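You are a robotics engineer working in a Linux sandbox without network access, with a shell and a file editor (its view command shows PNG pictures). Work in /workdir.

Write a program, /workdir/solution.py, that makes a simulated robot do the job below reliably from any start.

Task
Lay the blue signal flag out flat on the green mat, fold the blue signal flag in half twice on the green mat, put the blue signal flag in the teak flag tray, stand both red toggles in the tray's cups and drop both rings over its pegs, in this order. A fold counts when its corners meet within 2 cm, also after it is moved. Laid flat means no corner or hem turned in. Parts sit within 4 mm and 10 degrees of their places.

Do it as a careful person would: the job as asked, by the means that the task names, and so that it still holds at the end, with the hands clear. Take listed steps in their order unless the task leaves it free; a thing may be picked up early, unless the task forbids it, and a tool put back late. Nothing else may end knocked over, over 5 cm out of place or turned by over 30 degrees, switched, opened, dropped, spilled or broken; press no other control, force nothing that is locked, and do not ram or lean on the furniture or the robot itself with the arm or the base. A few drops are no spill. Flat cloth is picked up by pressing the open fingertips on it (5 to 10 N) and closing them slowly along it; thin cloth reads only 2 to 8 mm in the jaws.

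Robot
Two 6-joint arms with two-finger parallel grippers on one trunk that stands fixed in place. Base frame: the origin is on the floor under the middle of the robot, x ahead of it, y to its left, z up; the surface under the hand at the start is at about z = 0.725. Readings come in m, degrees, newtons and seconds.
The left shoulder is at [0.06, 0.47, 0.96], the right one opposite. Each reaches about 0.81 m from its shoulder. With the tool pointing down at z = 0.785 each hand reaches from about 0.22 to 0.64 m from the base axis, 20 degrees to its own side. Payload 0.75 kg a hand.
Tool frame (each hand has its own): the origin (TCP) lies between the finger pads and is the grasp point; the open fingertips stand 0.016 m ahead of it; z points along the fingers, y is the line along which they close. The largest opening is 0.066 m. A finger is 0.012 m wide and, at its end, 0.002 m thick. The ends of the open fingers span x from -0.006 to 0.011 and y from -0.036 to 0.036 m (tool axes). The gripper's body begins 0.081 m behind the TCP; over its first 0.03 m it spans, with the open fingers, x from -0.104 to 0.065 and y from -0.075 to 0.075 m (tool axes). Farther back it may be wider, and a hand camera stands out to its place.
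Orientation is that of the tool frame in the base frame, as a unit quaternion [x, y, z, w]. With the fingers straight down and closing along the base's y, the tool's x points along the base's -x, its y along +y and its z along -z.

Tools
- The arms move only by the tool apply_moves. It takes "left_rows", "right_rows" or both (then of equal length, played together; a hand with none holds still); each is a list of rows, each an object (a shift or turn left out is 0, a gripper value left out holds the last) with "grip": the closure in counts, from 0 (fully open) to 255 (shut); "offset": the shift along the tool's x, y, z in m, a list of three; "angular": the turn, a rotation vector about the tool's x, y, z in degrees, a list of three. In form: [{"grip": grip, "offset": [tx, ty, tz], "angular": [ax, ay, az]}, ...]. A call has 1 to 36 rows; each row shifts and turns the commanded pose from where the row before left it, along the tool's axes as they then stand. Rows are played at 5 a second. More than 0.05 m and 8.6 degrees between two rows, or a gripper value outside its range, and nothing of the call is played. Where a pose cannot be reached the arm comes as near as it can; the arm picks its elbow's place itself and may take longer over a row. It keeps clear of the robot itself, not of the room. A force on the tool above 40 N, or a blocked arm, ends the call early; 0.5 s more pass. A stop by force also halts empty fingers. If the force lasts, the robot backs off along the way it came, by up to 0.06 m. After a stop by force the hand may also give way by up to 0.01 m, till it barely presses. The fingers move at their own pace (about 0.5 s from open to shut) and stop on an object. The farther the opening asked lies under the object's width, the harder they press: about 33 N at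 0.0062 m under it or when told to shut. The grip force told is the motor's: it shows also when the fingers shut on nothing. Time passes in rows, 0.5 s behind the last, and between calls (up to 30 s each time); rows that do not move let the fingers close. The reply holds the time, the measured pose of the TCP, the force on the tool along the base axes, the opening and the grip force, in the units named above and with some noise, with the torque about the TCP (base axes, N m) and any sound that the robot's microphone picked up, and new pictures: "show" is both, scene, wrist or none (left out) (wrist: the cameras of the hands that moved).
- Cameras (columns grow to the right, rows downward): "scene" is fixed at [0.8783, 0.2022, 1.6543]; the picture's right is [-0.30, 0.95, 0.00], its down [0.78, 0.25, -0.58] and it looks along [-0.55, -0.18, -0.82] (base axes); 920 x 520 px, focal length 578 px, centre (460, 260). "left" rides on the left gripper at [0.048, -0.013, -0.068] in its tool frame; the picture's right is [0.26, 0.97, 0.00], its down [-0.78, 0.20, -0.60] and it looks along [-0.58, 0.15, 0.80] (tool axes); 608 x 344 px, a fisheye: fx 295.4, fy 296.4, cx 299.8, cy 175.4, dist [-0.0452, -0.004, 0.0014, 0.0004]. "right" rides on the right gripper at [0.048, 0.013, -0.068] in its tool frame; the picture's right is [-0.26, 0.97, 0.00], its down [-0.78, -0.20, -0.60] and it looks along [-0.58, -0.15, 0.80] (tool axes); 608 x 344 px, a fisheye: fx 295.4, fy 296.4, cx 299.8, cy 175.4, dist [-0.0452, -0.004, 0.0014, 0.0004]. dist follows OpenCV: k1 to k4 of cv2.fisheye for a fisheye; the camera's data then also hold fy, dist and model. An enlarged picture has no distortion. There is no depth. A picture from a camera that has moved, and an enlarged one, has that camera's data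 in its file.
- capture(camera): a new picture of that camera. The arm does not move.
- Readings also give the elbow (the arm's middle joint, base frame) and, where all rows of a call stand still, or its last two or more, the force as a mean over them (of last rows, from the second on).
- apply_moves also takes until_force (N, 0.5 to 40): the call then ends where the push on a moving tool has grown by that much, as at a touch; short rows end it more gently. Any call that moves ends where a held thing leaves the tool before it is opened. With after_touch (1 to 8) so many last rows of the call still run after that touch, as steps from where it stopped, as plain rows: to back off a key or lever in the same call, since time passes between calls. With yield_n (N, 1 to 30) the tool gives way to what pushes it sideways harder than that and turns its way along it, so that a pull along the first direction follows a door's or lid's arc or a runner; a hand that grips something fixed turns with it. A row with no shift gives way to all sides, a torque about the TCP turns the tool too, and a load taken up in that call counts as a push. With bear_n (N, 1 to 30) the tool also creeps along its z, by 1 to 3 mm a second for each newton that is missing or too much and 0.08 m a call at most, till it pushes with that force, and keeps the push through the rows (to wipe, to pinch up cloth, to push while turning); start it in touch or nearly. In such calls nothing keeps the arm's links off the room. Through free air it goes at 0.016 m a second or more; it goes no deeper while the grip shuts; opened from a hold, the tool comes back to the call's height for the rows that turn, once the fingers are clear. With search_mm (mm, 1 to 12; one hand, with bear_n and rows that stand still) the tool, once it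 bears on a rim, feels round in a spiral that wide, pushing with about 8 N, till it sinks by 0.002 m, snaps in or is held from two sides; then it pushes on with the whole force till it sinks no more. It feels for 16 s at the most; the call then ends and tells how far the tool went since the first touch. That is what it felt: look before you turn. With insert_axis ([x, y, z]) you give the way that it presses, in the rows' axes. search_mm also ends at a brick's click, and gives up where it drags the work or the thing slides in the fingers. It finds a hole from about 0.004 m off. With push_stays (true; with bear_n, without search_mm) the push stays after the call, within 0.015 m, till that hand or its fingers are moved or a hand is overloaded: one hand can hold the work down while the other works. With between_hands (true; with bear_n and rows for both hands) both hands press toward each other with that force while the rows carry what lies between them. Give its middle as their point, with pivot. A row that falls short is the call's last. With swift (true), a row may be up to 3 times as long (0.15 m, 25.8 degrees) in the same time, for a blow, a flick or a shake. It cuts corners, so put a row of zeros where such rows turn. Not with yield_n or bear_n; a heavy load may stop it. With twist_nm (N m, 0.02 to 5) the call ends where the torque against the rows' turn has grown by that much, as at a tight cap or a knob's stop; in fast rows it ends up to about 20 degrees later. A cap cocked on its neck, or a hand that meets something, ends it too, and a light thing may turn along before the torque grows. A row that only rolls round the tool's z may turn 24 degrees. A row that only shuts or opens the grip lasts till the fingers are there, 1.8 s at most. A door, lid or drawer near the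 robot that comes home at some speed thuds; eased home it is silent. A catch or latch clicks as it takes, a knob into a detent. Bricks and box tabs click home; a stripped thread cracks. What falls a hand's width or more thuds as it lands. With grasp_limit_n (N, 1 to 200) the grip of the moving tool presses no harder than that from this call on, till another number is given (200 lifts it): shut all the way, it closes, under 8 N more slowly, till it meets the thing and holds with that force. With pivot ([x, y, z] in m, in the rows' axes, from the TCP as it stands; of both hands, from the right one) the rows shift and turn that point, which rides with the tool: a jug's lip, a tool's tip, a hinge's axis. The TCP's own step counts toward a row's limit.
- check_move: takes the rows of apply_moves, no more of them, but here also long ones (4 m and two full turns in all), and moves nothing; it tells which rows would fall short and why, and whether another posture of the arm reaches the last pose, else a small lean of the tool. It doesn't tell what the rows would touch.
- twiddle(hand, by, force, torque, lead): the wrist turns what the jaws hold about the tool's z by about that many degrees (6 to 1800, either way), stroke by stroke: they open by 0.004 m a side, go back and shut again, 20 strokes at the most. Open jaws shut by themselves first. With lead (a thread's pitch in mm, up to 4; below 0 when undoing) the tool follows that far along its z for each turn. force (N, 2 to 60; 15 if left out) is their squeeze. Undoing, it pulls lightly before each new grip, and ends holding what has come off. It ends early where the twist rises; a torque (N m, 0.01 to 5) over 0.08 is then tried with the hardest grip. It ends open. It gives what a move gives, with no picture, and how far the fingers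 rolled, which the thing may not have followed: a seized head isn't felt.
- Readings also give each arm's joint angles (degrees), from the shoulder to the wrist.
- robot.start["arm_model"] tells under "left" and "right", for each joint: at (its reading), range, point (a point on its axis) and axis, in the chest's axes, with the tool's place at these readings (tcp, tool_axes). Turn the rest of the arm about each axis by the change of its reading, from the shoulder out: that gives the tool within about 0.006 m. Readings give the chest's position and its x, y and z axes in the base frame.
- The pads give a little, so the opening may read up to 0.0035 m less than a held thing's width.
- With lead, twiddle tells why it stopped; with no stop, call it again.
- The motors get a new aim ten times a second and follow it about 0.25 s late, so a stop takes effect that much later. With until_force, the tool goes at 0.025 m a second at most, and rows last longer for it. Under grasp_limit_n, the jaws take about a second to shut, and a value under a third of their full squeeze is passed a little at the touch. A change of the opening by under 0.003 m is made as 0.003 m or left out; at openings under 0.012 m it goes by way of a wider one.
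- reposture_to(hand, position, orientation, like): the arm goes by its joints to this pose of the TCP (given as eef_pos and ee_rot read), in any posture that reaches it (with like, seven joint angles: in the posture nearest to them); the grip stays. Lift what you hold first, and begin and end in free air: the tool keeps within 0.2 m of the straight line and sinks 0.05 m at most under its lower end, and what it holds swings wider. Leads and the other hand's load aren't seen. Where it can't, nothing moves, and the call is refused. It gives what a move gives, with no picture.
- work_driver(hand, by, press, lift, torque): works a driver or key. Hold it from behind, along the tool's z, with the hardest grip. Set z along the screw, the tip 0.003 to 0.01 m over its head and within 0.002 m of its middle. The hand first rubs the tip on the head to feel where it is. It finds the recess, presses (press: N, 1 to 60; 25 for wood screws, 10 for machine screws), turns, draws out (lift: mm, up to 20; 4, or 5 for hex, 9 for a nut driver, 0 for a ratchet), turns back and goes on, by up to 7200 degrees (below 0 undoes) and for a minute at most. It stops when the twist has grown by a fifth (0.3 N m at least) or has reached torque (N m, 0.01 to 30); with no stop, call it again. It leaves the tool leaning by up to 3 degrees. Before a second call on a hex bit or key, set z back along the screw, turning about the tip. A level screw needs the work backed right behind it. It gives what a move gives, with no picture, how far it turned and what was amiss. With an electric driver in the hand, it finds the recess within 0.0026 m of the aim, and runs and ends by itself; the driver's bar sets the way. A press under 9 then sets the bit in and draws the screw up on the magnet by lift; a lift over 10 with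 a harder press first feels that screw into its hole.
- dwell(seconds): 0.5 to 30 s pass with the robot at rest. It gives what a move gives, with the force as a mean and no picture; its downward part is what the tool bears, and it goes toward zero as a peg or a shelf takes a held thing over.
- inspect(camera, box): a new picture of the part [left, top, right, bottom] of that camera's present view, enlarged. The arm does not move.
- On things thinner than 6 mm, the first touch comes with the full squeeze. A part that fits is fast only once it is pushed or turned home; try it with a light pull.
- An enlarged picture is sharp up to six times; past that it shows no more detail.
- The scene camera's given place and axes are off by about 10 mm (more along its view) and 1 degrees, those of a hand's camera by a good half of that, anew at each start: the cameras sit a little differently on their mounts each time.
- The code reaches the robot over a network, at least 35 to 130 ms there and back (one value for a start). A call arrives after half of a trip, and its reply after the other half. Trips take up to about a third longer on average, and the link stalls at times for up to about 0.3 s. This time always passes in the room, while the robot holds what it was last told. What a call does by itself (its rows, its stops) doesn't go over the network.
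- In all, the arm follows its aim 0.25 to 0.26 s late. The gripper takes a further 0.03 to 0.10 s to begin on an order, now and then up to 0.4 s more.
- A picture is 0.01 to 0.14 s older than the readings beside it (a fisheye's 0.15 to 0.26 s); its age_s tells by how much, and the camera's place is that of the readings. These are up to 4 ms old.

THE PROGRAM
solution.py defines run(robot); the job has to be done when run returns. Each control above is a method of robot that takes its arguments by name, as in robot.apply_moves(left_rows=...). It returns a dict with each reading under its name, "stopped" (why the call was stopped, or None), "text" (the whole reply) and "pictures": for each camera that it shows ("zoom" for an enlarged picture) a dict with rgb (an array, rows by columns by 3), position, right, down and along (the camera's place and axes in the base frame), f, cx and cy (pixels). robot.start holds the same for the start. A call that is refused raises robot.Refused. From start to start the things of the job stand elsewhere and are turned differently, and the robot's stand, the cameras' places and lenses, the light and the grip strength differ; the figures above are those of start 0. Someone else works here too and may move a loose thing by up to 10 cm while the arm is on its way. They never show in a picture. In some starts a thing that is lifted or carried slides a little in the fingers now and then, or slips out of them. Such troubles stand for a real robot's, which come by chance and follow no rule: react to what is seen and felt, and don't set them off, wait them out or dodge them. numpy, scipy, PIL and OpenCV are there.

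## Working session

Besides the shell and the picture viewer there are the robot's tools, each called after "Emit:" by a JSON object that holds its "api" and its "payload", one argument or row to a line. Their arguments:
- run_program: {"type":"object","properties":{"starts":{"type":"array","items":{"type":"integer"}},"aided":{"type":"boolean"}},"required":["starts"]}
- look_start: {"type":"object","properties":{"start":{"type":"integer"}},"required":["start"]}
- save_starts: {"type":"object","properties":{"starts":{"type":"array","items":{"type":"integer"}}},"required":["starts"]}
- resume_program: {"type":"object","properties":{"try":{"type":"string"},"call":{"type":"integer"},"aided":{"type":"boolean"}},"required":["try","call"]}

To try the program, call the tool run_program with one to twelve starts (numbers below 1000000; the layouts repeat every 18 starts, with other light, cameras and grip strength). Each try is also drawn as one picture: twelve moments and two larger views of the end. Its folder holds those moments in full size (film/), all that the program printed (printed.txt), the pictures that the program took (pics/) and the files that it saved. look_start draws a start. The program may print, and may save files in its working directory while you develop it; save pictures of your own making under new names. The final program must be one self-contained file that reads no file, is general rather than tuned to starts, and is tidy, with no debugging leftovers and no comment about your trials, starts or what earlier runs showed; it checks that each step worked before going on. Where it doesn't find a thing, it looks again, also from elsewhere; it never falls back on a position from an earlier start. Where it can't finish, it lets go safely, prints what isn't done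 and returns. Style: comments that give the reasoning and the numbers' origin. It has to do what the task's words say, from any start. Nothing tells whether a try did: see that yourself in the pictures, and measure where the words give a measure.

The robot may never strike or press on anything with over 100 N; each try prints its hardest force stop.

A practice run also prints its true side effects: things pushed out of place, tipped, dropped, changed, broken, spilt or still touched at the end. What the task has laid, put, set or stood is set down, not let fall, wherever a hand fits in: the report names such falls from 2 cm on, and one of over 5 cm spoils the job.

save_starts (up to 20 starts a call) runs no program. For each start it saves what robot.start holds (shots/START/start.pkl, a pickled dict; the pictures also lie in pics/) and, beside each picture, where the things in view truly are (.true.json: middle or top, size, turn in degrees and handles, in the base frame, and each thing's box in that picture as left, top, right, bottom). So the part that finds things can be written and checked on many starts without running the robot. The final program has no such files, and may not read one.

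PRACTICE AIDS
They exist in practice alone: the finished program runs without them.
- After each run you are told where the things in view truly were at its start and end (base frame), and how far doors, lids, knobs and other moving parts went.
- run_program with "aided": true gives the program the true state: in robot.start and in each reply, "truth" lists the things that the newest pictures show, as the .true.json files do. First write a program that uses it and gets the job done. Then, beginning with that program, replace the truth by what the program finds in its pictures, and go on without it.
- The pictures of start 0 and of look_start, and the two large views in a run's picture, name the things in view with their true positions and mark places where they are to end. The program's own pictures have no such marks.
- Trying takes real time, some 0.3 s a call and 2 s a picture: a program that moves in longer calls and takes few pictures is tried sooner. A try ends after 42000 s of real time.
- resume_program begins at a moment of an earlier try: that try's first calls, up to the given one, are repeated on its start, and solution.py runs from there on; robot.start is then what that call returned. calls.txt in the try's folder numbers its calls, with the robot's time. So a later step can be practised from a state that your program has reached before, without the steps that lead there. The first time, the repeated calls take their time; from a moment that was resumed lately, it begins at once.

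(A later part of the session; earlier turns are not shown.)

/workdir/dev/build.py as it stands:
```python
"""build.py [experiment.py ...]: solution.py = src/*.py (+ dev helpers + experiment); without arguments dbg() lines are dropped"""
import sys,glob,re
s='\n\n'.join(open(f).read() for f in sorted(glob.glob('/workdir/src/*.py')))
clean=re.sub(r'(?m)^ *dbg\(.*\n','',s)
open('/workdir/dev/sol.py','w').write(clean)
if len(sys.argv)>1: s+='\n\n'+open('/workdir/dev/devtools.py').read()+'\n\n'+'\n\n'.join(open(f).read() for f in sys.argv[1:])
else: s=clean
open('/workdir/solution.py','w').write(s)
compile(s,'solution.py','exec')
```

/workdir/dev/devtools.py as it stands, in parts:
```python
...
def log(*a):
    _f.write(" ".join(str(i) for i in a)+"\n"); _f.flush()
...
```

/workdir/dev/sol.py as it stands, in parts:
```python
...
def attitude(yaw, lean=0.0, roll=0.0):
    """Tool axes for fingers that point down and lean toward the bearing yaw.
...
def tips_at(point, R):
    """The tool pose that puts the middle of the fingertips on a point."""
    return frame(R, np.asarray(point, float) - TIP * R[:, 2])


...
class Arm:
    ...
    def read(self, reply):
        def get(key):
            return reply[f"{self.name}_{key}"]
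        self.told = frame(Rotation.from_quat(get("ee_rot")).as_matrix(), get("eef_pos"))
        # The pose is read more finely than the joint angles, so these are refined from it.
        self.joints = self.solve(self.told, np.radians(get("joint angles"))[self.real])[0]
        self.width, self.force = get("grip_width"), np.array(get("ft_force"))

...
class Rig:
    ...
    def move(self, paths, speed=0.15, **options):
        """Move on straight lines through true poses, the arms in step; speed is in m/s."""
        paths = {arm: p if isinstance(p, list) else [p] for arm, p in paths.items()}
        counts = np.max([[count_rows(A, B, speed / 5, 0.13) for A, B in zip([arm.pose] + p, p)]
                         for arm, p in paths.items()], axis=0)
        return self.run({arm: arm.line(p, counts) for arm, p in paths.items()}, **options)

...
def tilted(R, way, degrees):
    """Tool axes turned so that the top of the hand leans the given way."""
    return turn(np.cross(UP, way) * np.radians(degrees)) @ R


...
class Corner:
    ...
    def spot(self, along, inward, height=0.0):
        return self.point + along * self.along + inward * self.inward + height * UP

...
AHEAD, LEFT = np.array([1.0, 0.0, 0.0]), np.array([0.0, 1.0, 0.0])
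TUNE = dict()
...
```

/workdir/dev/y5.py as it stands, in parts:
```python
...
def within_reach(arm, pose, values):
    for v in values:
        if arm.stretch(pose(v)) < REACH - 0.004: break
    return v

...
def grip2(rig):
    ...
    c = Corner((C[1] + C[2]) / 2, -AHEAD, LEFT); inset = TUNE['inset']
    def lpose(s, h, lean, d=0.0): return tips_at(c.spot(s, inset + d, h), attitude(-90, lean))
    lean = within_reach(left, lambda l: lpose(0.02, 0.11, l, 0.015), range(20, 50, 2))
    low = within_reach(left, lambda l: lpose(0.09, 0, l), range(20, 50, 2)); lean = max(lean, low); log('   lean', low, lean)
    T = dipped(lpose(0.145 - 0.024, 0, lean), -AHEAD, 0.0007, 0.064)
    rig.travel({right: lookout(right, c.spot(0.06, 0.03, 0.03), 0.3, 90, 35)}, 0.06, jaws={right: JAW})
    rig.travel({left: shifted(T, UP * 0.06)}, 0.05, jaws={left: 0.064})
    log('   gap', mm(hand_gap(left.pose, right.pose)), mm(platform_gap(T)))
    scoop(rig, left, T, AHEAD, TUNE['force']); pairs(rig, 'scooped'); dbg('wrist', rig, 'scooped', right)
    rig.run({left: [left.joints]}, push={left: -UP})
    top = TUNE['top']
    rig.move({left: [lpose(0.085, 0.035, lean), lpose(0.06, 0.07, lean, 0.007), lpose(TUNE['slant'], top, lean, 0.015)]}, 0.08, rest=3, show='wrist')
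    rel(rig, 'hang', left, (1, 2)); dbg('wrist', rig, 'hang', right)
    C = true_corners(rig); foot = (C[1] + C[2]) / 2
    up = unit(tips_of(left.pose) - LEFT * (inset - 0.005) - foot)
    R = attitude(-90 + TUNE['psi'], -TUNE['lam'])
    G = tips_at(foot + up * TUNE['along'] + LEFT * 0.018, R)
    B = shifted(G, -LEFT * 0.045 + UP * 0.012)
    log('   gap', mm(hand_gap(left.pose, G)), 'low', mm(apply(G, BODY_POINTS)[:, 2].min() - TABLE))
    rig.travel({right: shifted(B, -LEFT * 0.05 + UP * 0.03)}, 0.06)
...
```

```bash
cd /workdir; cat src/60_flag.py dev/devtools.py; cat /tmp/k3.py
```

```text
# ---------------------------------------------------------------- spreading the flag

AHEAD, LEFT = np.array([1.0, 0.0, 0.0]), np.array([0.0, 1.0, 0.0])
TUNE = dict()


def choose_place(rig, mat):
    """Where to spread the flag, as (near hem, middle line): on the mat and clear of the board."""
    things = wooden_things(rig.look(rig.scene))
    board = [part[:, 1].min() for part in things if part[:, 1].min() > mat.place[1]]
    clutter = min(board, default=mat.place[1] + MAT[1] / 2) - 0.012
    room = (MAT - FLAG) / 2 - 0.008
    # Both hands reach best near the robot's middle line.
    middle = min(np.clip(0.0, mat.place[1] - room[1], mat.place[1] + room[1]), clutter - FLAG[1] / 2)
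    near = mat.place[0] - FLAG[0] / 2
    return np.array([np.clip(0.27, near - room[0], near + room[0]), max(middle, mat.place[1] - room[1])])


def view_sides(rig, corners):
    """Each hand's picture of its side of the flag."""
    hems = {rig.left: (corners[0], corners[3]), rig.right: (corners[1], corners[2])}
    return rig.peer({arm: lookout(arm, (a.spot(0.02, 0.05) + b.spot(0, 0.05)) / 2, 0.28, -arm.side * 100)
                     for arm, (a, b) in hems.items()}, jaws={arm: JAW for arm in hems})


def shortfalls(corners):
    """How much shorter than the flag's own its left, near, right and far hems measure."""
    points = np.array([corner.point for corner in corners])
    return np.tile(FLAG, 2) - np.linalg.norm(points - np.roll(points, 1, 0), axis=1)


def survey(rig, mat, corners):
    """Look at the flag from both sides: its outermost points, or its corners if it lies flat."""
    views = view_sides(rig, corners)
    dbg('keep', rig, 'sides', *views.values())
    middle = np.mean([c.point for c in corners], axis=0)
    borders = {arm: Border(view, middle + LEFT * arm.side * 0.13, np.array([0.24, 0.16]), 0.001, mat)
               for arm, view in views.items()}
    sides = [rig.left, rig.right, rig.right, rig.left]
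    tips = [borders[arm].extreme(way) for arm, way in zip(sides, DIAGONALS)]
    if any(tip is None for tip in tips):
        return None, False
    outer = corners_from(tips)
    # Off the mat the white strip is not told from the table, hence the wide search.
    exact = [corner.seen(views[arm], 0.04, (0.14, 0.08)) for corner, arm in zip(outer, sides)]
    dbg('corners', rig, 'outer', outer)
    dbg('corners', rig, 'exact', exact)
    # A corner that is turned in would leave a gap; one that only curls up moves 12 mm at most.
    whole = all(corner is None or np.linalg.norm(tip - corner.point) < 0.016 or not mat.covers(corner.point, 0.006)
                for tip, corner in zip(tips, exact))
    best = corners_from([tip if corner is None else corner.point for tip, corner in zip(tips, exact)])
    if whole and np.all(np.abs(shortfalls(best)) < [0.012, 0.02, 0.012, 0.02]):
        return best, True
    return outer, False


def spread(rig, corners, place, station):
    """Press on both side hems and draw them to where they belong.

    The station counts from the near corners, or back from the far ones if it is negative.
    """
    force, goals, ends = 6.0, {}, {}
    pair = corners[:2] if station > 0 else corners[:1:-1]
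    # On the left the finger has to stay on the white strip, clear of the pleats.
    for arm, corner, inset in zip(rig.arms, pair, (0.012, 0.02)):
        corner.inward = -arm.side * np.sign(station) * np.cross(UP, corner.along)
        goals[arm] = tips_at(corner.spot(abs(station), inset), attitude(bearing(corner.inward), 15))
    rig.travel(lifted(goals, 0.05), 0.05)
    press(rig, goals, force, {arm: JAW for arm in goals}, 0.004, 0.008)
    for arm, corner in zip(rig.arms, pair):
        inset = (tips_of(arm.pose) - corner.point) @ corner.inward
        # The hands run on by about 6 mm. Taut cloth would rise in a ridge between them.
        y = place[1] + arm.side * (FLAG[1] / 2 - TUNE.get('slack', 0.0095) - inset)
        ends[arm] = tips_at([place[0] + 0.004 + station % FLAG[0], y, TABLE], attitude(-arm.side * 90, 15))
    drag(rig, ends, force)
    let_up(rig, rig.arms)
    return corners_from([at(place + [FLAG[0] / 2, 0] + way[:2] * FLAG / 2, TABLE) for way in DIAGONALS])


def lay_flat(rig, mat, place):
    """Bring the flag to lie flat at the place, and return its corners."""
    corners = None
    for attempt in range(7):
        flat = False
        if corners:
            corners, flat = survey(rig, mat, corners)
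        if not corners:
            rig.travel({arm: resting_place(arm) for arm in rig.arms})
            corners = rough_flag(rig, mat)
            if corners:
                corners, flat = survey(rig, mat, corners)
        dbg('state', rig, f'flat={flat}', [])
        if not corners:
            continue
        middle = np.mean([corner.point for corner in corners], axis=0)[:2]
        if flat and np.abs(middle - place - [FLAG[0] / 2, 0]).max() < 0.02:
            return corners
        left, near, right, far = shortfalls(corners)
        if min(near, far) > 0.04 or flat:
            station = 0.135
        elif max(left, right) > 0.012:
            # A ruck across the flag comes out when the hem that lies farther off its place is drawn there.
            station = -0.05 if middle[0] < place[0] + FLAG[0] / 2 else 0.05
        else:
            station = 0.07 if near > far else -0.07
        dbg('log', 'station', station, mm(shortfalls(corners)))
        corners = spread(rig, corners, place, station)
    raise Trouble("the flag does not lie flat")


def view_layers(rig, corners):
    """Measure these corners of the doubled flag; returns them, and where the upper ones lie inside."""
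    views = rig.peer({arm: tips_at(c.spot(0.015, 0.0, 0.062), attitude(bearing(c.inward), 12))
                      for arm, c in corners.items()}, 0.05, jaws={arm: JAW for arm in corners})
    seen, gaps = {}, {}
    for arm, corner in corners.items():
        seen[arm] = corner = corner.seen(views[arm], lengths=(0.08, 0.07))
        dbg('keep', rig, 'layers', views[arm])
        if corner is None:
            return None, None
        zoom = rig.close_up(arm, views[arm], [corner.spot(s, d) for s in (-0.01, 0.06) for d in (-0.01, 0.03)])
        dbg('keep', rig, 'layersz', zoom)
        gaps[arm] = corner.upper(zoom)
        dbg('upper', rig, arm, corner, gaps[arm])
    return seen, gaps


def even_hems(rig, corners):
    """Where the upper corner has fallen short, draw the two layers together between the fingertips."""
    for attempt in range(3):
        corners, gaps = view_layers(rig, corners)
        if corners is None:
            raise Trouble("the corners of the first fold are not where they were laid")
        short = {arm: gap for arm, gap in gaps.items() if gap is not None and gap[0] > 0.009}
        if not short or attempt == 2:
            return corners, gaps
        goals, stages = {}, {}
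        count = int(np.ceil(min(max(gap[0] for gap in short.values()), 0.03) / 0.009))
        for arm, gap in short.items():
            corner, opening = corners[arm], np.clip(gap[0] + 0.017, 0.03, 0.06)
            T = tips_at(corner.spot(0.002 + opening / 2, gap[1] + 0.010), attitude(bearing(corner.inward)))
            goals[arm] = dipped(T, -corner.along, 0.0005, opening)
            stages[arm] = [[opening - min(gap[0] - 0.002, 0.03) * i / count] for i in range(count + 1)]
        stroke(rig, goals, 8.0, stages, 0.0015, 0.018)
        let_up(rig, list(goals))
        dbg('state', rig, 'micro', list(goals))


def stow(rig, keeper, end):
    """Pinch the folded flag at its second fold and draw it over the rim into the tray."""
    arm = rig.right
    middle = end.spot(0.075, 0.09)
    view = rig.peer({arm: lookout(arm, end.spot(0.04, 0.13), 0.24, 0)}, jaws={arm: JAW})[arm]
    dbg('keep', rig, 'bundle', view)
    border = Border(view, middle, 0.2, 0.001)
    # The fold is a roll whose outermost line lies about 20 mm above the mat.
    points = view.eye + (border.points - view.eye) * (1 - 0.02 / (view.eye[2] - TABLE))
    points = points[(np.abs(points[:, 0] - middle[0]) < 0.04) & (border.normals[:, 1] < -0.8)]
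    points = points[points[:, 1] < middle[1]]
    if len(points) < 10:
        raise Trouble("the folded flag is not where it was laid")
    edge = at((middle[0], np.percentile(points[:, 1], 20)), TABLE)
    dbg('log', 'edge', edge, end.point)
    opening = 0.044
    T = dipped(tips_at(edge + LEFT * (0.032 - opening / 2), attitude(0, 10)), -LEFT, 0.0007, opening)
    rig.travel({arm: shifted(T, UP * 0.07)}, 0.07, jaws={arm: opening})
    stroke(rig, {arm: T}, 5.0, {arm: [[opening], [0.032, 0.02, 0, 0, 0]]}, 0.003, 0.04)
    dbg('state', rig, '3shut', [arm])
    dbg('wrist', rig, '3shut', arm)
    if arm.width < 0.002:
        raise Trouble("the folded flag does not come up")
    tray, height = keeper.tray, TUNE['carry']

    def hand(left, height, tilt):
        point = tray.world(Tray.INSIDE * [1, 0, 0] + [0, left, height])
        return tips_at(point, tilted(attitude(tray.yaw, 10), -tray.pose[:3, 1], tilt))

    first = tips_at(tips_of(T) + UP * 0.04, tilted(T[:3, :3], -LEFT, 10))
    path = [first, hand(0.16, height, 25), hand(0.06, height, 20), hand(-0.073, 0.04, 5), hand(-0.073, 0.018, 5)]
    rig.move({arm: path}, 0.08)
    dbg('state', rig, '3in', [arm])
    rig.hold([arm], 2, jaws={arm: 0.03})
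    view = rig.peer({arm: lookout(arm, tray.world([-0.03, 0, 0]), 0.28, tray.yaw, -5)}, jaws={arm: JAW})[arm]
    dbg('keep', rig, 'stowed', view)
    dbg('state', rig, 'TRAY', [arm])
import pickle, os, time, traceback
np.set_printoptions(suppress=True,linewidth=200,precision=4)
_f=open("log.txt","w")
def log(*a):
    _f.write(" ".join(str(i) for i in a)+"\n"); _f.flush()
def thing(r,name): return [t for t in r.get('truth',[]) if t['name']==name]
def logflag(rig,tag=''):
    f=thing(rig.reply,'blue signal flag')
    if f: f=f[0]; log('   flag',tag,f['own_corners'],'open',f['lies_open'],'top',f['top_z'])
    return f
def logarm(rig,tag,goals=None):
    for a in goals or rig.arms:
        log(f"{tag:9s}{a.name[0]} t{rig.reply['t']:.1f} tip",tips_of(a.pose).round(4),'err',((tips_of(a.pose)-tips_of(goals[a]))*1000).round(1) if goals else '','F',a.force,'w',a.width,rig.reply[a.name+'_grasp_force'],rig.reply['stopped'] or '')
def save_cal(rig,mat,name='cal.pkl'):
    pickle.dump(dict(bal=[c.balance for c in [rig.scene]+rig.arms],fingers=[a.fingers for a in rig.arms],mat=mat.place,scene=rig.scene.mount,arms={a.name:(a.offsets,a.mount,a.command,a.grip) for a in rig.arms}),open(name,'wb'))
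def load_cal(rig,name,cmd=False):
    d=pickle.load(open(name,'rb')); rig.scene.mount=d['scene']
    for c,b in zip([rig.scene]+rig.arms,d['bal']): c.balance=b
    for a,f in zip(rig.arms,d['fingers']): a.fingers=f
    for a in rig.arms:
        a.offsets,a.mount=d['arms'][a.name][:2]
        if cmd: a.command,a.grip=d['arms'][a.name][2:]
    return Mat(*d['mat'])

_n=[0]
def snap(rig,tag,c=(0.42,0.02),half=0.26,z=TABLE):
    P=rig.scene_view.pixels(np.array([[c[0]+a*half*0.8,c[1]+b*half,z] for a in(-1,1) for b in(-1,1)]))
    v=rig.look(rig.scene,np.r_[np.maximum(P.min(0),0),np.minimum(P.max(0),[919,519])])
    keep(v,tag); return v
def keep(v,tag):
    _n[0]+=1; cv2.imwrite(f's{_n[0]:02d}_{tag}.jpg',np.clip(v.rgb[...,::-1],0,255).astype(np.uint8))
START=int(os.getcwd().split('start')[-1].split('_')[0])
VIEWS=[]; DEV=dict(off=np.zeros(2))
def pack(v): return dict(rgb=np.clip(v.rgb,0,255).astype(np.uint8),focal=v.focal,centre=v.centre,dist=v.dist,pose=v.pose,who=v.owner.name,tool=getattr(v.owner,'pose',None),width=getattr(v.owner,'width',None))
def mm(x): return (np.asarray(x)*1000).round().astype(int).tolist()
def truth(rig,name='blue signal flag'):
    if rig.reply.get('truth'): DEV['truth']=rig.reply['truth']
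    return [t for t in DEV.get('truth',[]) if t['name']==name]
def true_corners(rig):
    f=truth(rig); return np.array(f[0]['own_corners'])+np.r_[DEV['off'],0] if f else None
def dbg(kind,*a):
    if kind=='log': return log('  ',*a)
    if kind=='reach':
        e=np.linalg.norm(tips_of(a[0].chain(a[2])[0])-tips_of(a[1]))
        if e>0.002: log('   UNREACHED',a[0].name,mm(e),mm(tips_of(a[1])),np.degrees(a[2]).round())
        return
    rig=a[0]; t=f"t{rig.reply['t']:.0f}"
    if kind=='state':
        C=true_corners(rig); s=''
        if C is not None:
            f=truth(rig)[0]; D=np.linalg.norm(C[:,None]-C,axis=2)*1000
            s=f"C {mm(C-UP*TABLE)} d03 {D[0,3]:.0f} d12 {D[1,2]:.0f} MAX {D.max():.0f} open {f['lies_open']} top {f['top_z']}".replace(', ',',')
        log(f"S {a[1]:8s}",t,*[f"{x.name[0]}{mm(tips_of(x.pose)-UP*TABLE)}w{x.width*1000:.1f}".replace(', ',',') for x in a[2]],s,(rig.reply['stopped'] or '')[:50])
    elif kind=='stroke': log('     stroke',*[f"{x.name[0]} {np.degrees(np.arcsin(x.pose[2,1])-a[2][x]):.2f} z{(tips_of(x.pose)[2]-TABLE)*1000:.1f} F{x.force[2]:.0f} w{x.width*1000:.1f} |" for x in a[1]],(rig.reply['stopped'] or '')[:50])
    elif kind=='keep':
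        truth(rig)
        for v in a[2:]: keep(v,a[1]+v.owner.name[0]); VIEWS.append((a[1],pack(v),DEV.get('truth'),DEV['off']))
    elif kind=='zoom': dbg('keep',rig,a[1],rig.look(a[2],(120,0,480,220)))
    elif kind=='wrist': dbg('keep',rig,a[1],rig.look(a[2]))
    elif kind=='corners':
        C=true_corners(rig)
        log('   V',a[1],*[None if c is None else mm((c.point-(0 if C is None else C[i]))[:2]) for i,c in enumerate(a[2])])
    elif kind=='upper':
        C=true_corners(rig); arm,c,g=a[1:]; i=0 if c.inward[1]<0 else 1
        log('   V upper',arm.name[0],None if g is None else mm(g),'' if C is None else f"true {mm([(C[3-i]-c.point)@c.along,(C[3-i]-c.point)@c.inward])} corner err {mm((c.point-C[i])[:2])}")
    elif kind=='tray':
        T=truth(rig,'teak flag tray'); log('   V tray',t,mm(a[1].place[:2]),round(a[1].yaw,1),'' if not T else f"err {mm(a[1].place[:2]-T[0]['centre'][:2]-DEV['off'])} {a[1].yaw-T[0]['yaw']-90:.1f}")
    elif kind=='arm': x=a[2]; log(f"   A {a[1]:8s}",t,x.name[0],((tips_of(x.pose)-UP*TABLE)*1000).round(1),f"w{x.width*1000:.1f}",'F',x.force,(rig.reply['stopped'] or '')[:60],*a[3:])
    elif kind in globals(): globals()[kind](*a)
def begin(robot):
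    """fresh start or resumed try"""
    path=f'/workdir/dev/cal/{START}.pkl'
    if robot.start['t']>1:
        s0=pickle.load(open('/workdir/shots/0/start.pkl','rb'))
        for k in ('arm_model','chest axes','chest position'): robot.start.setdefault(k,s0[k])
    rig=Rig(robot)
    if os.path.exists(path) and (robot.start['t']>1 or DEV.get('cached',True)):
        mat=load_cal(rig,path)
        for x in rig.arms: x.grip=255*(1-x.width/JAW)
    else:
        mat=calibrate(rig); save_cal(rig,mat)
    import json
    T=json.load(open(f'/workdir/shots/{START%18}/pics/000_scene.true.json'))['things']
    DEV['off']=mat.place[:2]-[t for t in T if t['name']=='green mat'][0]['top'][:2]
    return rig,mat
def guarded(f):
    def run(robot):
        try: f(robot)
        except Trouble as e: log('TROUBLE',e); print('TROUBLE',e)
        except Exception: log(traceback.format_exc()); print('CRASH')
        finally: pickle.dump(VIEWS,open('views.pkl','wb'))
    return run
import sys,pickle; sys.path.insert(0,'/workdir/dev')
from sol import *
np.set_printoptions(suppress=True,precision=0,linewidth=200)
st=pickle.load(open('/workdir/shots/0/start.pkl','rb')); R=Arm('right',st); L=Arm('left',st)
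def sh(tag,a,T):
    q=a.posture(T); print('  ',tag,None if q is None else np.degrees(q),'str',round(a.stretch(T),3),'low',round((apply(T,BODY_POINTS)[:,2].min()-TABLE)*1000),'plat',round(platform_gap(T)*1000))
for cx,cy in ((0.405,-0.205),(0.435,-0.253),(0.405,-0.115)):
    c=Corner([cx,cy],-AHEAD,LEFT); print(cx,cy)
    def lp(s,h,l,d=0): return tips_at(c.spot(s,0.05+d,h),attitude(-90,l))
    l=[l for l in range(20,60,2) if L.stretch(lp(0.02,0.11,l,0.015))<REACH-.004 and L.stretch(lp(0.09,0,l))<REACH-.004][0]; print(' lean',l)
    sh('scoop',L,lp(0.121,0,l)); H=lp(0.02,0.1,l,0.015); sh('hang',L,H)
    W=lookout(R,c.spot(0.06,0.03,0.03),0.3,90,35); sh('watch',R,W); print('   gaps',hand_gap(W,H),hand_gap(W,lp(0.121,0.06,l)))
    for psi in (0,25):
        G=tips_at(c.spot(0.005,0.035,0.045),attitude(-90+psi,-48)); sh('grip',R,G); print('   gap',hand_gap(G,H),hand_gap(G,lp(0.05,0.07,l,0.015)))
for y in (0,0.085):
    for lean in (20,30):
        for t in (15,0,-10): sh(f'land {y} {lean} {t}',R,tips_at([0.37,y-0.014,TABLE+0.012],tilted(attitude(0,lean),LEFT,t)))
```

```bash
cd /workdir; python3 - <<'E'
s=open('dev/y5.py').read()
s=s.replace("""    def lpose(s, h, lean, d=0.0): return tips_at(c.spot(s, inset + d, h), attitude(-90, lean))
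    lean = within_reach(left, lambda l: lpose(0.02, 0.11, l, 0.015), range(20, 50, 2))
""","""    def lpose(s, h, lean, d=0.0, t=0): return tips_at(c.spot(s, inset + d, h), tilted(attitude(-90, lean), -AHEAD, t))
    lean = within_reach(left, lambda l: lpose(0.02, 0.11, l, 0.015), range(20, 42, 2))
""")
s=s.replace("""    rig.move({left: [lpose(0.085, 0.035, lean), lpose(0.06, 0.07, lean, 0.007), lpose(TUNE['slant'], top, lean, 0.015)]}""",
"""    t = within_reach(left, lambda t: lpose(TUNE['slant'], top, lean, 0.015, t), range(0, 40, 2)); log('   lean t', t)
    rig.move({left: [lpose(0.085, 0.035, lean, 0, t / 3), lpose(0.06, 0.07, lean, 0.007, t * 2 / 3), lpose(TUNE['slant'], top, lean, 0.015, t)]}""")
open('dev/y5.py','w').write(s)
E
python3 dev/build.py dev/ycommon.py dev/y5.py && python3 dev/lint.py
```

```text
(no output)
```

Emit:
{"api": "run_program", "payload": {
  "starts": [216,217,218,219,220,221,222,223,224,228,230,232],
  "aided": true
}}

```text
start 216: the program ran to its end; ended at 137 s after 92 calls; force stops 0; side effects: none; picture: runs/032_start216/film.png
truly, at the start (base frame, m): blue signal flag middle [0.416, 0.02, 0.732], its own corners [[0.277, 0.141, 0.725], [0.268, -0.113, 0.736], [0.568, -0.105, 0.725], [0.572, 0.09, 0.727]], 63% lying open; green mat top [0.415, 0.005, 0.725], turned -90.0 degrees; teak flag tray inside top [0.408, -0.359, 0.731], turned -66.0 degrees; teak flag tray middle [0.385, -0.369, 0.741], turned -66.0 degrees; flag toggle middle [0.268, 0.445, 0.747], turned 27.0 degrees; halyard ring middle [0.282, 0.4, 0.735], turned -65.0 degrees; flag toggle middle [0.329, 0.341, 0.756], turned -42.0 degrees; halyard ring middle [0.374, 0.336, 0.737], turned -177.0 degrees; toggle board middle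 [0.314, 0.325, 0.733], turned -98.0 degrees
truly, at the end (base frame, m): blue signal flag middle [0.362, -0.072, 0.733], its own corners [[0.427, 0.009, 0.727], [0.418, -0.013, 0.756], [0.411, 0.031, 0.741], [0.419, 0.01, 0.729]], 23% lying open; green mat top [0.415, 0.005, 0.725], turned -90.0 degrees; teak flag tray inside top [0.426, -0.431, 0.731], turned -66.0 degrees; teak flag tray middle [0.403, -0.441, 0.741], turned -66.0 degrees; flag toggle middle [0.268, 0.445, 0.747], turned 27.0 degrees; halyard ring middle [0.282, 0.4, 0.735], turned -65.0 degrees; flag toggle middle [0.329, 0.341, 0.756], turned -42.0 degrees; halyard ring middle [0.374, 0.336, 0.737], turned -177.0 degrees; toggle board middle [0.314, 0.325, 0.733], turned -98.0 degrees

start 217: the program ran to its end; ended at 127 s after 89 calls; force stops 0; side effects: none; picture: runs/032_start217/film.png
truly, at the start (base frame, m): blue signal flag middle [0.466, -0.03, 0.732], its own corners [[0.327, 0.091, 0.725], [0.318, -0.163, 0.736], [0.618, -0.155, 0.725], [0.622, 0.04, 0.727]], 63% lying open; green mat top [0.465, -0.045, 0.725], turned -90.0 degrees; teak flag tray inside top [0.512, -0.373, 0.731], turned -96.0 degrees; teak flag tray middle [0.487, -0.371, 0.741], turned -96.0 degrees; flag toggle middle [0.302, 0.32, 0.734], turned 84.0 degrees; halyard ring middle [0.382, 0.382, 0.728], turned -20.0 degrees; flag toggle middle [0.498, 0.3, 0.734], turned -92.0 degrees; halyard ring middle [0.351, 0.215, 0.737], turned 100.0 degrees; toggle board middle [0.394, 0.277, 0.733], turned -94.0 degrees
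truly, at the end (base frame, m): blue signal flag middle [0.375, -0.076, 0.732], its own corners [[0.441, 0.014, 0.727], [0.488, -0.043, 0.729], [0.394, 0.031, 0.729], [0.445, 0.002, 0.736]], 26% lying open; green mat top [0.465, -0.045, 0.725], turned -90.0 degrees; teak flag tray inside top [0.51, -0.429, 0.731], turned -96.0 degrees; teak flag tray middle [0.485, -0.427, 0.741], turned -96.0 degrees; flag toggle middle [0.302, 0.32, 0.734], turned 84.0 degrees; halyard ring middle [0.382, 0.382, 0.728], turned -20.0 degrees; flag toggle middle [0.498, 0.3, 0.734], turned -92.0 degrees; halyard ring middle [0.351, 0.215, 0.737], turned 100.0 degrees; toggle board middle [0.394, 0.277, 0.733], turned -94.0 degrees

start 218: the program ran to its end; ended at 135 s after 93 calls; force stops 0; side effects: none; picture: runs/032_start218/film.png
truly, at the start (base frame, m): blue signal flag middle [0.416, 0.07, 0.732], its own corners [[0.277, 0.191, 0.725], [0.268, -0.063, 0.736], [0.568, -0.055, 0.725], [0.572, 0.14, 0.727]], 63% lying open; green mat top [0.415, 0.055, 0.725], turned -90.0 degrees; teak flag tray inside top [0.47, -0.278, 0.731], turned -106.0 degrees; teak flag tray middle [0.446, -0.271, 0.741], turned -106.0 degrees; flag toggle middle [0.272, 0.475, 0.747], turned -56.0 degrees; halyard ring middle [0.261, 0.421, 0.728], turned -168.0 degrees; flag toggle middle [0.381, 0.326, 0.756], turned -105.0 degrees; halyard ring middle [0.289, 0.363, 0.737], turned -153.0 degrees; toggle board middle [0.35, 0.385, 0.733], turned -90.0 degrees
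truly, at the end (base frame, m): blue signal flag middle [0.358, -0.047, 0.734], its own corners [[0.409, 0.056, 0.728], [0.399, -0.083, 0.736], [0.402, 0.052, 0.767], [0.409, 0.047, 0.737]], 26% lying open; green mat top [0.415, 0.055, 0.725], turned -90.0 degrees; teak flag tray inside top [0.466, -0.419, 0.731], turned -105.0 degrees; teak flag tray middle [0.442, -0.412, 0.741], turned -105.0 degrees; flag toggle middle [0.272, 0.475, 0.747], turned -56.0 degrees; halyard ring middle [0.261, 0.421, 0.728], turned -168.0 degrees; flag toggle middle [0.381, 0.326, 0.756], turned -105.0 degrees; halyard ring middle [0.289, 0.363, 0.737], turned -153.0 degrees; toggle board middle [0.35, 0.385, 0.733], turned -90.0 degrees

start 219: the program ran to its end; ended at 119 s after 86 calls; force stops 0; side effects: none; picture: runs/032_start219/film.png
truly, at the start (base frame, m): blue signal flag middle [0.416, -0.03, 0.732], its own corners [[0.277, 0.091, 0.725], [0.268, -0.163, 0.736], [0.568, -0.155, 0.725], [0.572, 0.04, 0.727]], 63% lying open; green mat top [0.415, -0.045, 0.725], turned -90.0 degrees; teak flag tray inside top [0.394, -0.436, 0.731], turned -101.0 degrees; teak flag tray middle [0.369, -0.431, 0.741], turned -101.0 degrees; flag toggle middle [0.297, 0.31, 0.734], turned -86.0 degrees; halyard ring middle [0.353, 0.386, 0.728], turned -95.0 degrees; flag toggle middle [0.429, 0.309, 0.756], turned 125.0 degrees; halyard ring middle [0.327, 0.241, 0.737], turned 90.0 degrees; toggle board middle [0.389, 0.27, 0.733], turned -91.0 degrees
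truly, at the end (base frame, m): blue signal flag middle [0.369, -0.085, 0.733], its own corners [[0.427, -0.001, 0.727], [0.419, 0.009, 0.737], [0.401, 0.025, 0.731], [0.421, -0.002, 0.727]], 23% lying open; green mat top [0.415, -0.045, 0.725], turned -90.0 degrees; teak flag tray inside top [0.433, -0.446, 0.731], turned -100.0 degrees; teak flag tray middle [0.408, -0.442, 0.741], turned -100.0 degrees; flag toggle middle [0.297, 0.31, 0.734], turned -86.0 degrees; halyard ring middle [0.353, 0.386, 0.728], turned -95.0 degrees; flag toggle middle [0.429, 0.309, 0.756], turned 125.0 degrees; halyard ring middle [0.327, 0.241, 0.737], turned 90.0 degrees; toggle board middle [0.389, 0.27, 0.733], turned -91.0 degrees

start 220: the program ran to its end; ended at 136 s after 88 calls; force stops 0; side effects: none; picture: runs/032_start220/film.png
truly, at the start (base frame, m): blue signal flag middle [0.416, -0.03, 0.732], its own corners [[0.277, 0.091, 0.725], [0.268, -0.163, 0.736], [0.568, -0.155, 0.725], [0.572, 0.04, 0.727]], 63% lying open; green mat top [0.415, -0.045, 0.725], turned -90.0 degrees; teak flag tray inside top [0.422, -0.342, 0.731], turned -88.0 degrees; teak flag tray middle [0.397, -0.343, 0.741], turned -88.0 degrees; flag toggle middle [0.364, 0.338, 0.756], turned -177.0 degrees; halyard ring middle [0.373, 0.386, 0.728], turned -152.0 degrees; flag toggle middle [0.33, 0.276, 0.756], turned 63.0 degrees; halyard ring middle [0.31, 0.213, 0.737], turned 137.0 degrees; toggle board middle [0.345, 0.278, 0.733], turned -84.0 degrees
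truly, at the end (base frame, m): blue signal flag middle [0.337, -0.073, 0.734], its own corners [[0.397, 0.028, 0.727], [0.45, -0.077, 0.728], [0.359, 0.048, 0.737], [0.394, 0.018, 0.733]], 29% lying open; green mat top [0.415, -0.045, 0.725], turned -90.0 degrees; teak flag tray inside top [0.416, -0.419, 0.731], turned -88.0 degrees; teak flag tray middle [0.391, -0.42, 0.741], turned -88.0 degrees; flag toggle middle [0.364, 0.338, 0.756], turned -177.0 degrees; halyard ring middle [0.373, 0.386, 0.728], turned -152.0 degrees; flag toggle middle [0.33, 0.276, 0.756], turned 63.0 degrees; halyard ring middle [0.31, 0.213, 0.737], turned 137.0 degrees; toggle board middle [0.345, 0.278, 0.733], turned -84.0 degrees

start 221: the program ran to its end; ended at 102 s after 73 calls; force stops 0; side effects: none; picture: runs/032_start221/film.png
truly, at the start (base frame, m): blue signal flag middle [0.416, -0.03, 0.732], its own corners [[0.277, 0.091, 0.725], [0.268, -0.163, 0.736], [0.568, -0.155, 0.725], [0.572, 0.04, 0.727]], 63% lying open; green mat top [0.415, -0.045, 0.725], turned -90.0 degrees; teak flag tray inside top [0.41, -0.312, 0.731], turned -85.0 degrees; teak flag tray middle [0.385, -0.314, 0.741], turned -85.0 degrees; flag toggle middle [0.276, 0.396, 0.747], turned 141.0 degrees; halyard ring middle [0.334, 0.378, 0.728], turned -102.0 degrees; flag toggle middle [0.368, 0.281, 0.756], turned 175.0 degrees; halyard ring middle [0.416, 0.356, 0.734], turned -18.0 degrees; toggle board middle [0.35, 0.285, 0.733], turned -90.0 degrees
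truly, at the end (base frame, m): blue signal flag middle [0.371, -0.058, 0.73], its own corners [[0.314, 0.148, 0.725], [0.283, -0.221, 0.729], [0.366, -0.266, 0.725], [0.544, 0.063, 0.737]], 67% lying open; green mat top [0.415, -0.045, 0.725], turned -90.0 degrees; teak flag tray inside top [0.413, -0.411, 0.731], turned -86.0 degrees; teak flag tray middle [0.388, -0.413, 0.741], turned -86.0 degrees; flag toggle middle [0.276, 0.396, 0.747], turned 141.0 degrees; halyard ring middle [0.334, 0.378, 0.728], turned -102.0 degrees; flag toggle middle [0.368, 0.281, 0.756], turned 175.0 degrees; halyard ring middle [0.416, 0.356, 0.734], turned -18.0 degrees; toggle board middle [0.35, 0.285, 0.733], turned -90.0 degrees
TROUBLE no grip

start 222: the program ran to its end; ended at 130 s after 88 calls; force stops 0; side effects: none; picture: runs/032_start222/film.png
truly, at the start (base frame, m): blue signal flag middle [0.416, -0.03, 0.732], its own corners [[0.277, 0.091, 0.725], [0.268, -0.163, 0.736], [0.568, -0.155, 0.725], [0.572, 0.04, 0.727]], 63% lying open; green mat top [0.415, -0.045, 0.725], turned -90.0 degrees; teak flag tray inside top [0.438, -0.355, 0.731], turned -107.0 degrees; teak flag tray middle [0.414, -0.348, 0.741], turned -107.0 degrees; flag toggle middle [0.255, 0.336, 0.734], turned 96.0 degrees; halyard ring middle [0.384, 0.367, 0.728], turned 154.0 degrees; flag toggle middle [0.446, 0.286, 0.734], turned 96.0 degrees; halyard ring middle [0.39, 0.223, 0.737], turned 133.0 degrees; toggle board middle [0.35, 0.285, 0.733], turned -90.0 degrees
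truly, at the end (base frame, m): blue signal flag middle [0.332, -0.1, 0.732], its own corners [[0.375, -0.016, 0.726], [0.366, -0.019, 0.756], [0.366, 0.006, 0.73], [0.369, -0.017, 0.727]], 21% lying open; green mat top [0.415, -0.045, 0.725], turned -90.0 degrees; teak flag tray inside top [0.438, -0.459, 0.731], turned -108.0 degrees; teak flag tray middle [0.415, -0.451, 0.741], turned -108.0 degrees; flag toggle middle [0.255, 0.336, 0.734], turned 96.0 degrees; halyard ring middle [0.384, 0.367, 0.728], turned 154.0 degrees; flag toggle middle [0.446, 0.286, 0.734], turned 96.0 degrees; halyard ring middle [0.39, 0.223, 0.737], turned 133.0 degrees; toggle board middle [0.35, 0.285, 0.733], turned -90.0 degrees

start 223: the program ran to its end; ended at 140 s after 100 calls; force stops 0; side effects: none; picture: runs/032_start223/film.png
truly, at the start (base frame, m): blue signal flag middle [0.416, 0.07, 0.733], its own corners [[0.277, 0.192, 0.725], [0.267, -0.061, 0.735], [0.565, -0.05, 0.743], [0.572, 0.14, 0.727]], 62% lying open; green mat top [0.415, 0.055, 0.725], turned -90.0 degrees; teak flag tray inside top [0.468, -0.207, 0.731], turned -70.0 degrees; teak flag tray middle [0.445, -0.216, 0.741], turned -70.0 degrees; flag toggle middle [0.323, 0.516, 0.747], turned -12.0 degrees; halyard ring middle [0.268, 0.481, 0.728], turned -68.0 degrees; flag toggle middle [0.355, 0.326, 0.756], turned 142.0 degrees; halyard ring middle [0.403, 0.383, 0.737], turned -159.0 degrees; toggle board middle [0.352, 0.358, 0.733], turned -88.0 degrees
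truly, at the end (base frame, m): blue signal flag middle [0.335, -0.048, 0.733], its own corners [[0.383, 0.038, 0.727], [0.384, 0.02, 0.75], [0.374, 0.047, 0.733], [0.382, 0.037, 0.728]], 21% lying open; green mat top [0.415, 0.055, 0.725], turned -90.0 degrees; teak flag tray inside top [0.475, -0.371, 0.731], turned -70.0 degrees; teak flag tray middle [0.451, -0.38, 0.741], turned -70.0 degrees; flag toggle middle [0.323, 0.516, 0.747], turned -12.0 degrees; halyard ring middle [0.268, 0.481, 0.728], turned -68.0 degrees; flag toggle middle [0.355, 0.326, 0.756], turned 142.0 degrees; halyard ring middle [0.403, 0.383, 0.737], turned -159.0 degrees; toggle board middle [0.352, 0.358, 0.733], turned -88.0 degrees

start 224: the program ran to its end; ended at 136 s after 91 calls; force stops 0; side effects: none; picture: runs/032_start224/film.png
truly, at the start (base frame, m): blue signal flag middle [0.416, -0.03, 0.732], its own corners [[0.277, 0.091, 0.725], [0.268, -0.163, 0.736], [0.568, -0.155, 0.725], [0.572, 0.04, 0.727]], 63% lying open; green mat top [0.415, -0.045, 0.725], turned -90.0 degrees; teak flag tray inside top [0.459, -0.347, 0.731], turned -100.0 degrees; teak flag tray middle [0.434, -0.343, 0.741], turned -100.0 degrees; flag toggle middle [0.34, 0.346, 0.756], turned -167.0 degrees; halyard ring middle [0.254, 0.368, 0.728], turned -29.0 degrees; flag toggle middle [0.36, 0.224, 0.756], turned -50.0 degrees; halyard ring middle [0.286, 0.218, 0.735], turned -90.0 degrees; toggle board middle [0.35, 0.285, 0.733], turned -90.0 degrees
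truly, at the end (base frame, m): blue signal flag middle [0.343, -0.081, 0.732], its own corners [[0.414, 0.001, 0.726], [0.442, -0.042, 0.731], [0.374, 0.037, 0.729], [0.402, 0.006, 0.733]], 26% lying open; green mat top [0.415, -0.045, 0.725], turned -90.0 degrees; teak flag tray inside top [0.456, -0.441, 0.731], turned -100.0 degrees; teak flag tray middle [0.431, -0.436, 0.741], turned -100.0 degrees; flag toggle middle [0.34, 0.346, 0.756], turned -167.0 degrees; halyard ring middle [0.254, 0.368, 0.728], turned -29.0 degrees; flag toggle middle [0.36, 0.224, 0.756], turned -50.0 degrees; halyard ring middle [0.286, 0.218, 0.735], turned -90.0 degrees; toggle board middle [0.35, 0.285, 0.733], turned -90.0 degrees

start 228: the program ran to its end; ended at 150 s after 98 calls; force stops 0; side effects: none; picture: runs/032_start228/film.png
truly, at the start (base frame, m): blue signal flag middle [0.416, 0.12, 0.732], its own corners [[0.277, 0.241, 0.725], [0.268, -0.013, 0.736], [0.568, -0.005, 0.725], [0.572, 0.19, 0.727]], 63% lying open; green mat top [0.415, 0.105, 0.725], turned -90.0 degrees; teak flag tray inside top [0.432, -0.278, 0.731], turned -93.0 degrees; teak flag tray middle [0.407, -0.277, 0.741], turned -93.0 degrees; flag toggle middle [0.259, 0.498, 0.747], turned 37.0 degrees; halyard ring middle [0.362, 0.527, 0.728], turned -75.0 degrees; flag toggle middle [0.326, 0.372, 0.756], turned 173.0 degrees; halyard ring middle [0.32, 0.439, 0.737], turned 144.0 degrees; toggle board middle [0.35, 0.435, 0.733], turned -90.0 degrees
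truly, at the end (base frame, m): blue signal flag middle [0.354, 0.008, 0.732], its own corners [[0.442, 0.067, 0.726], [0.427, 0.071, 0.759], [0.397, 0.099, 0.732], [0.437, 0.066, 0.734]], 21% lying open; green mat top [0.415, 0.105, 0.725], turned -90.0 degrees; teak flag tray inside top [0.429, -0.335, 0.731], turned -93.0 degrees; teak flag tray middle [0.404, -0.334, 0.741], turned -93.0 degrees; flag toggle middle [0.259, 0.498, 0.747], turned 37.0 degrees; halyard ring middle [0.362, 0.527, 0.728], turned -75.0 degrees; flag toggle middle [0.326, 0.372, 0.756], turned 173.0 degrees; halyard ring middle [0.32, 0.439, 0.737], turned 144.0 degrees; toggle board middle [0.35, 0.435, 0.733], turned -90.0 degrees

start 230: the program ran to its end; ended at 144 s after 93 calls; force stops 0; side effects: none; picture: runs/032_start230/film.png
truly, at the start (base frame, m): blue signal flag middle [0.466, -0.08, 0.732], its own corners [[0.327, 0.041, 0.725], [0.318, -0.213, 0.736], [0.618, -0.205, 0.725], [0.622, -0.01, 0.727]], 63% lying open; green mat top [0.465, -0.095, 0.725], turned -90.0 degrees; teak flag tray inside top [0.493, -0.411, 0.731], turned -72.0 degrees; teak flag tray middle [0.469, -0.418, 0.741], turned -72.0 degrees; flag toggle middle [0.437, 0.36, 0.747], turned -60.0 degrees; halyard ring middle [0.351, 0.316, 0.728], turned 21.0 degrees; flag toggle middle [0.305, 0.219, 0.734], turned 82.0 degrees; halyard ring middle [0.39, 0.246, 0.741], turned 167.0 degrees; toggle board middle [0.4, 0.235, 0.733], turned -90.0 degrees
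truly, at the end (base frame, m): blue signal flag middle [0.353, -0.106, 0.732], its own corners [[0.409, -0.029, 0.726], [0.411, -0.04, 0.752], [0.403, -0.007, 0.738], [0.406, -0.03, 0.728]], 23% lying open; green mat top [0.465, -0.095, 0.725], turned -90.0 degrees; teak flag tray inside top [0.487, -0.451, 0.731], turned -73.0 degrees; teak flag tray middle [0.463, -0.458, 0.741], turned -73.0 degrees; flag toggle middle [0.437, 0.36, 0.747], turned -60.0 degrees; halyard ring middle [0.351, 0.316, 0.728], turned 21.0 degrees; flag toggle middle [0.305, 0.219, 0.734], turned 82.0 degrees; halyard ring middle [0.39, 0.246, 0.741], turned 167.0 degrees; toggle board middle [0.4, 0.235, 0.733], turned -90.0 degrees

start 232: the program ran to its end; ended at 130 s after 88 calls; force stops 0; side effects: none; picture: runs/032_start232/film.png
truly, at the start (base frame, m): blue signal flag middle [0.416, 0.12, 0.732], its own corners [[0.277, 0.241, 0.725], [0.268, -0.013, 0.736], [0.568, -0.005, 0.725], [0.572, 0.19, 0.727]], 63% lying open; green mat top [0.415, 0.105, 0.725], turned -90.0 degrees; teak flag tray inside top [0.39, -0.242, 0.731], turned -84.0 degrees; teak flag tray middle [0.365, -0.245, 0.741], turned -84.0 degrees; flag toggle middle [0.323, 0.539, 0.747], turned 119.0 degrees; halyard ring middle [0.299, 0.465, 0.742], turned 133.0 degrees; flag toggle middle [0.326, 0.34, 0.734], turned 2.0 degrees; halyard ring middle [0.318, 0.403, 0.744], turned -90.0 degrees; toggle board middle [0.35, 0.435, 0.733], turned -90.0 degrees
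truly, at the end (base frame, m): blue signal flag middle [0.332, -0.004, 0.73], its own corners [[0.377, 0.076, 0.726], [0.365, 0.078, 0.749], [0.363, 0.091, 0.749], [0.375, 0.077, 0.726]], 21% lying open; green mat top [0.415, 0.105, 0.725], turned -90.0 degrees; teak flag tray inside top [0.41, -0.337, 0.731], turned -84.0 degrees; teak flag tray middle [0.385, -0.34, 0.741], turned -84.0 degrees; flag toggle middle [0.323, 0.539, 0.747], turned 119.0 degrees; halyard ring middle [0.299, 0.465, 0.742], turned 133.0 degrees; flag toggle middle [0.326, 0.34, 0.734], turned 2.0 degrees; halyard ring middle [0.318, 0.403, 0.744], turned -90.0 degrees; toggle board middle [0.35, 0.435, 0.733], turned -90.0 degrees
```

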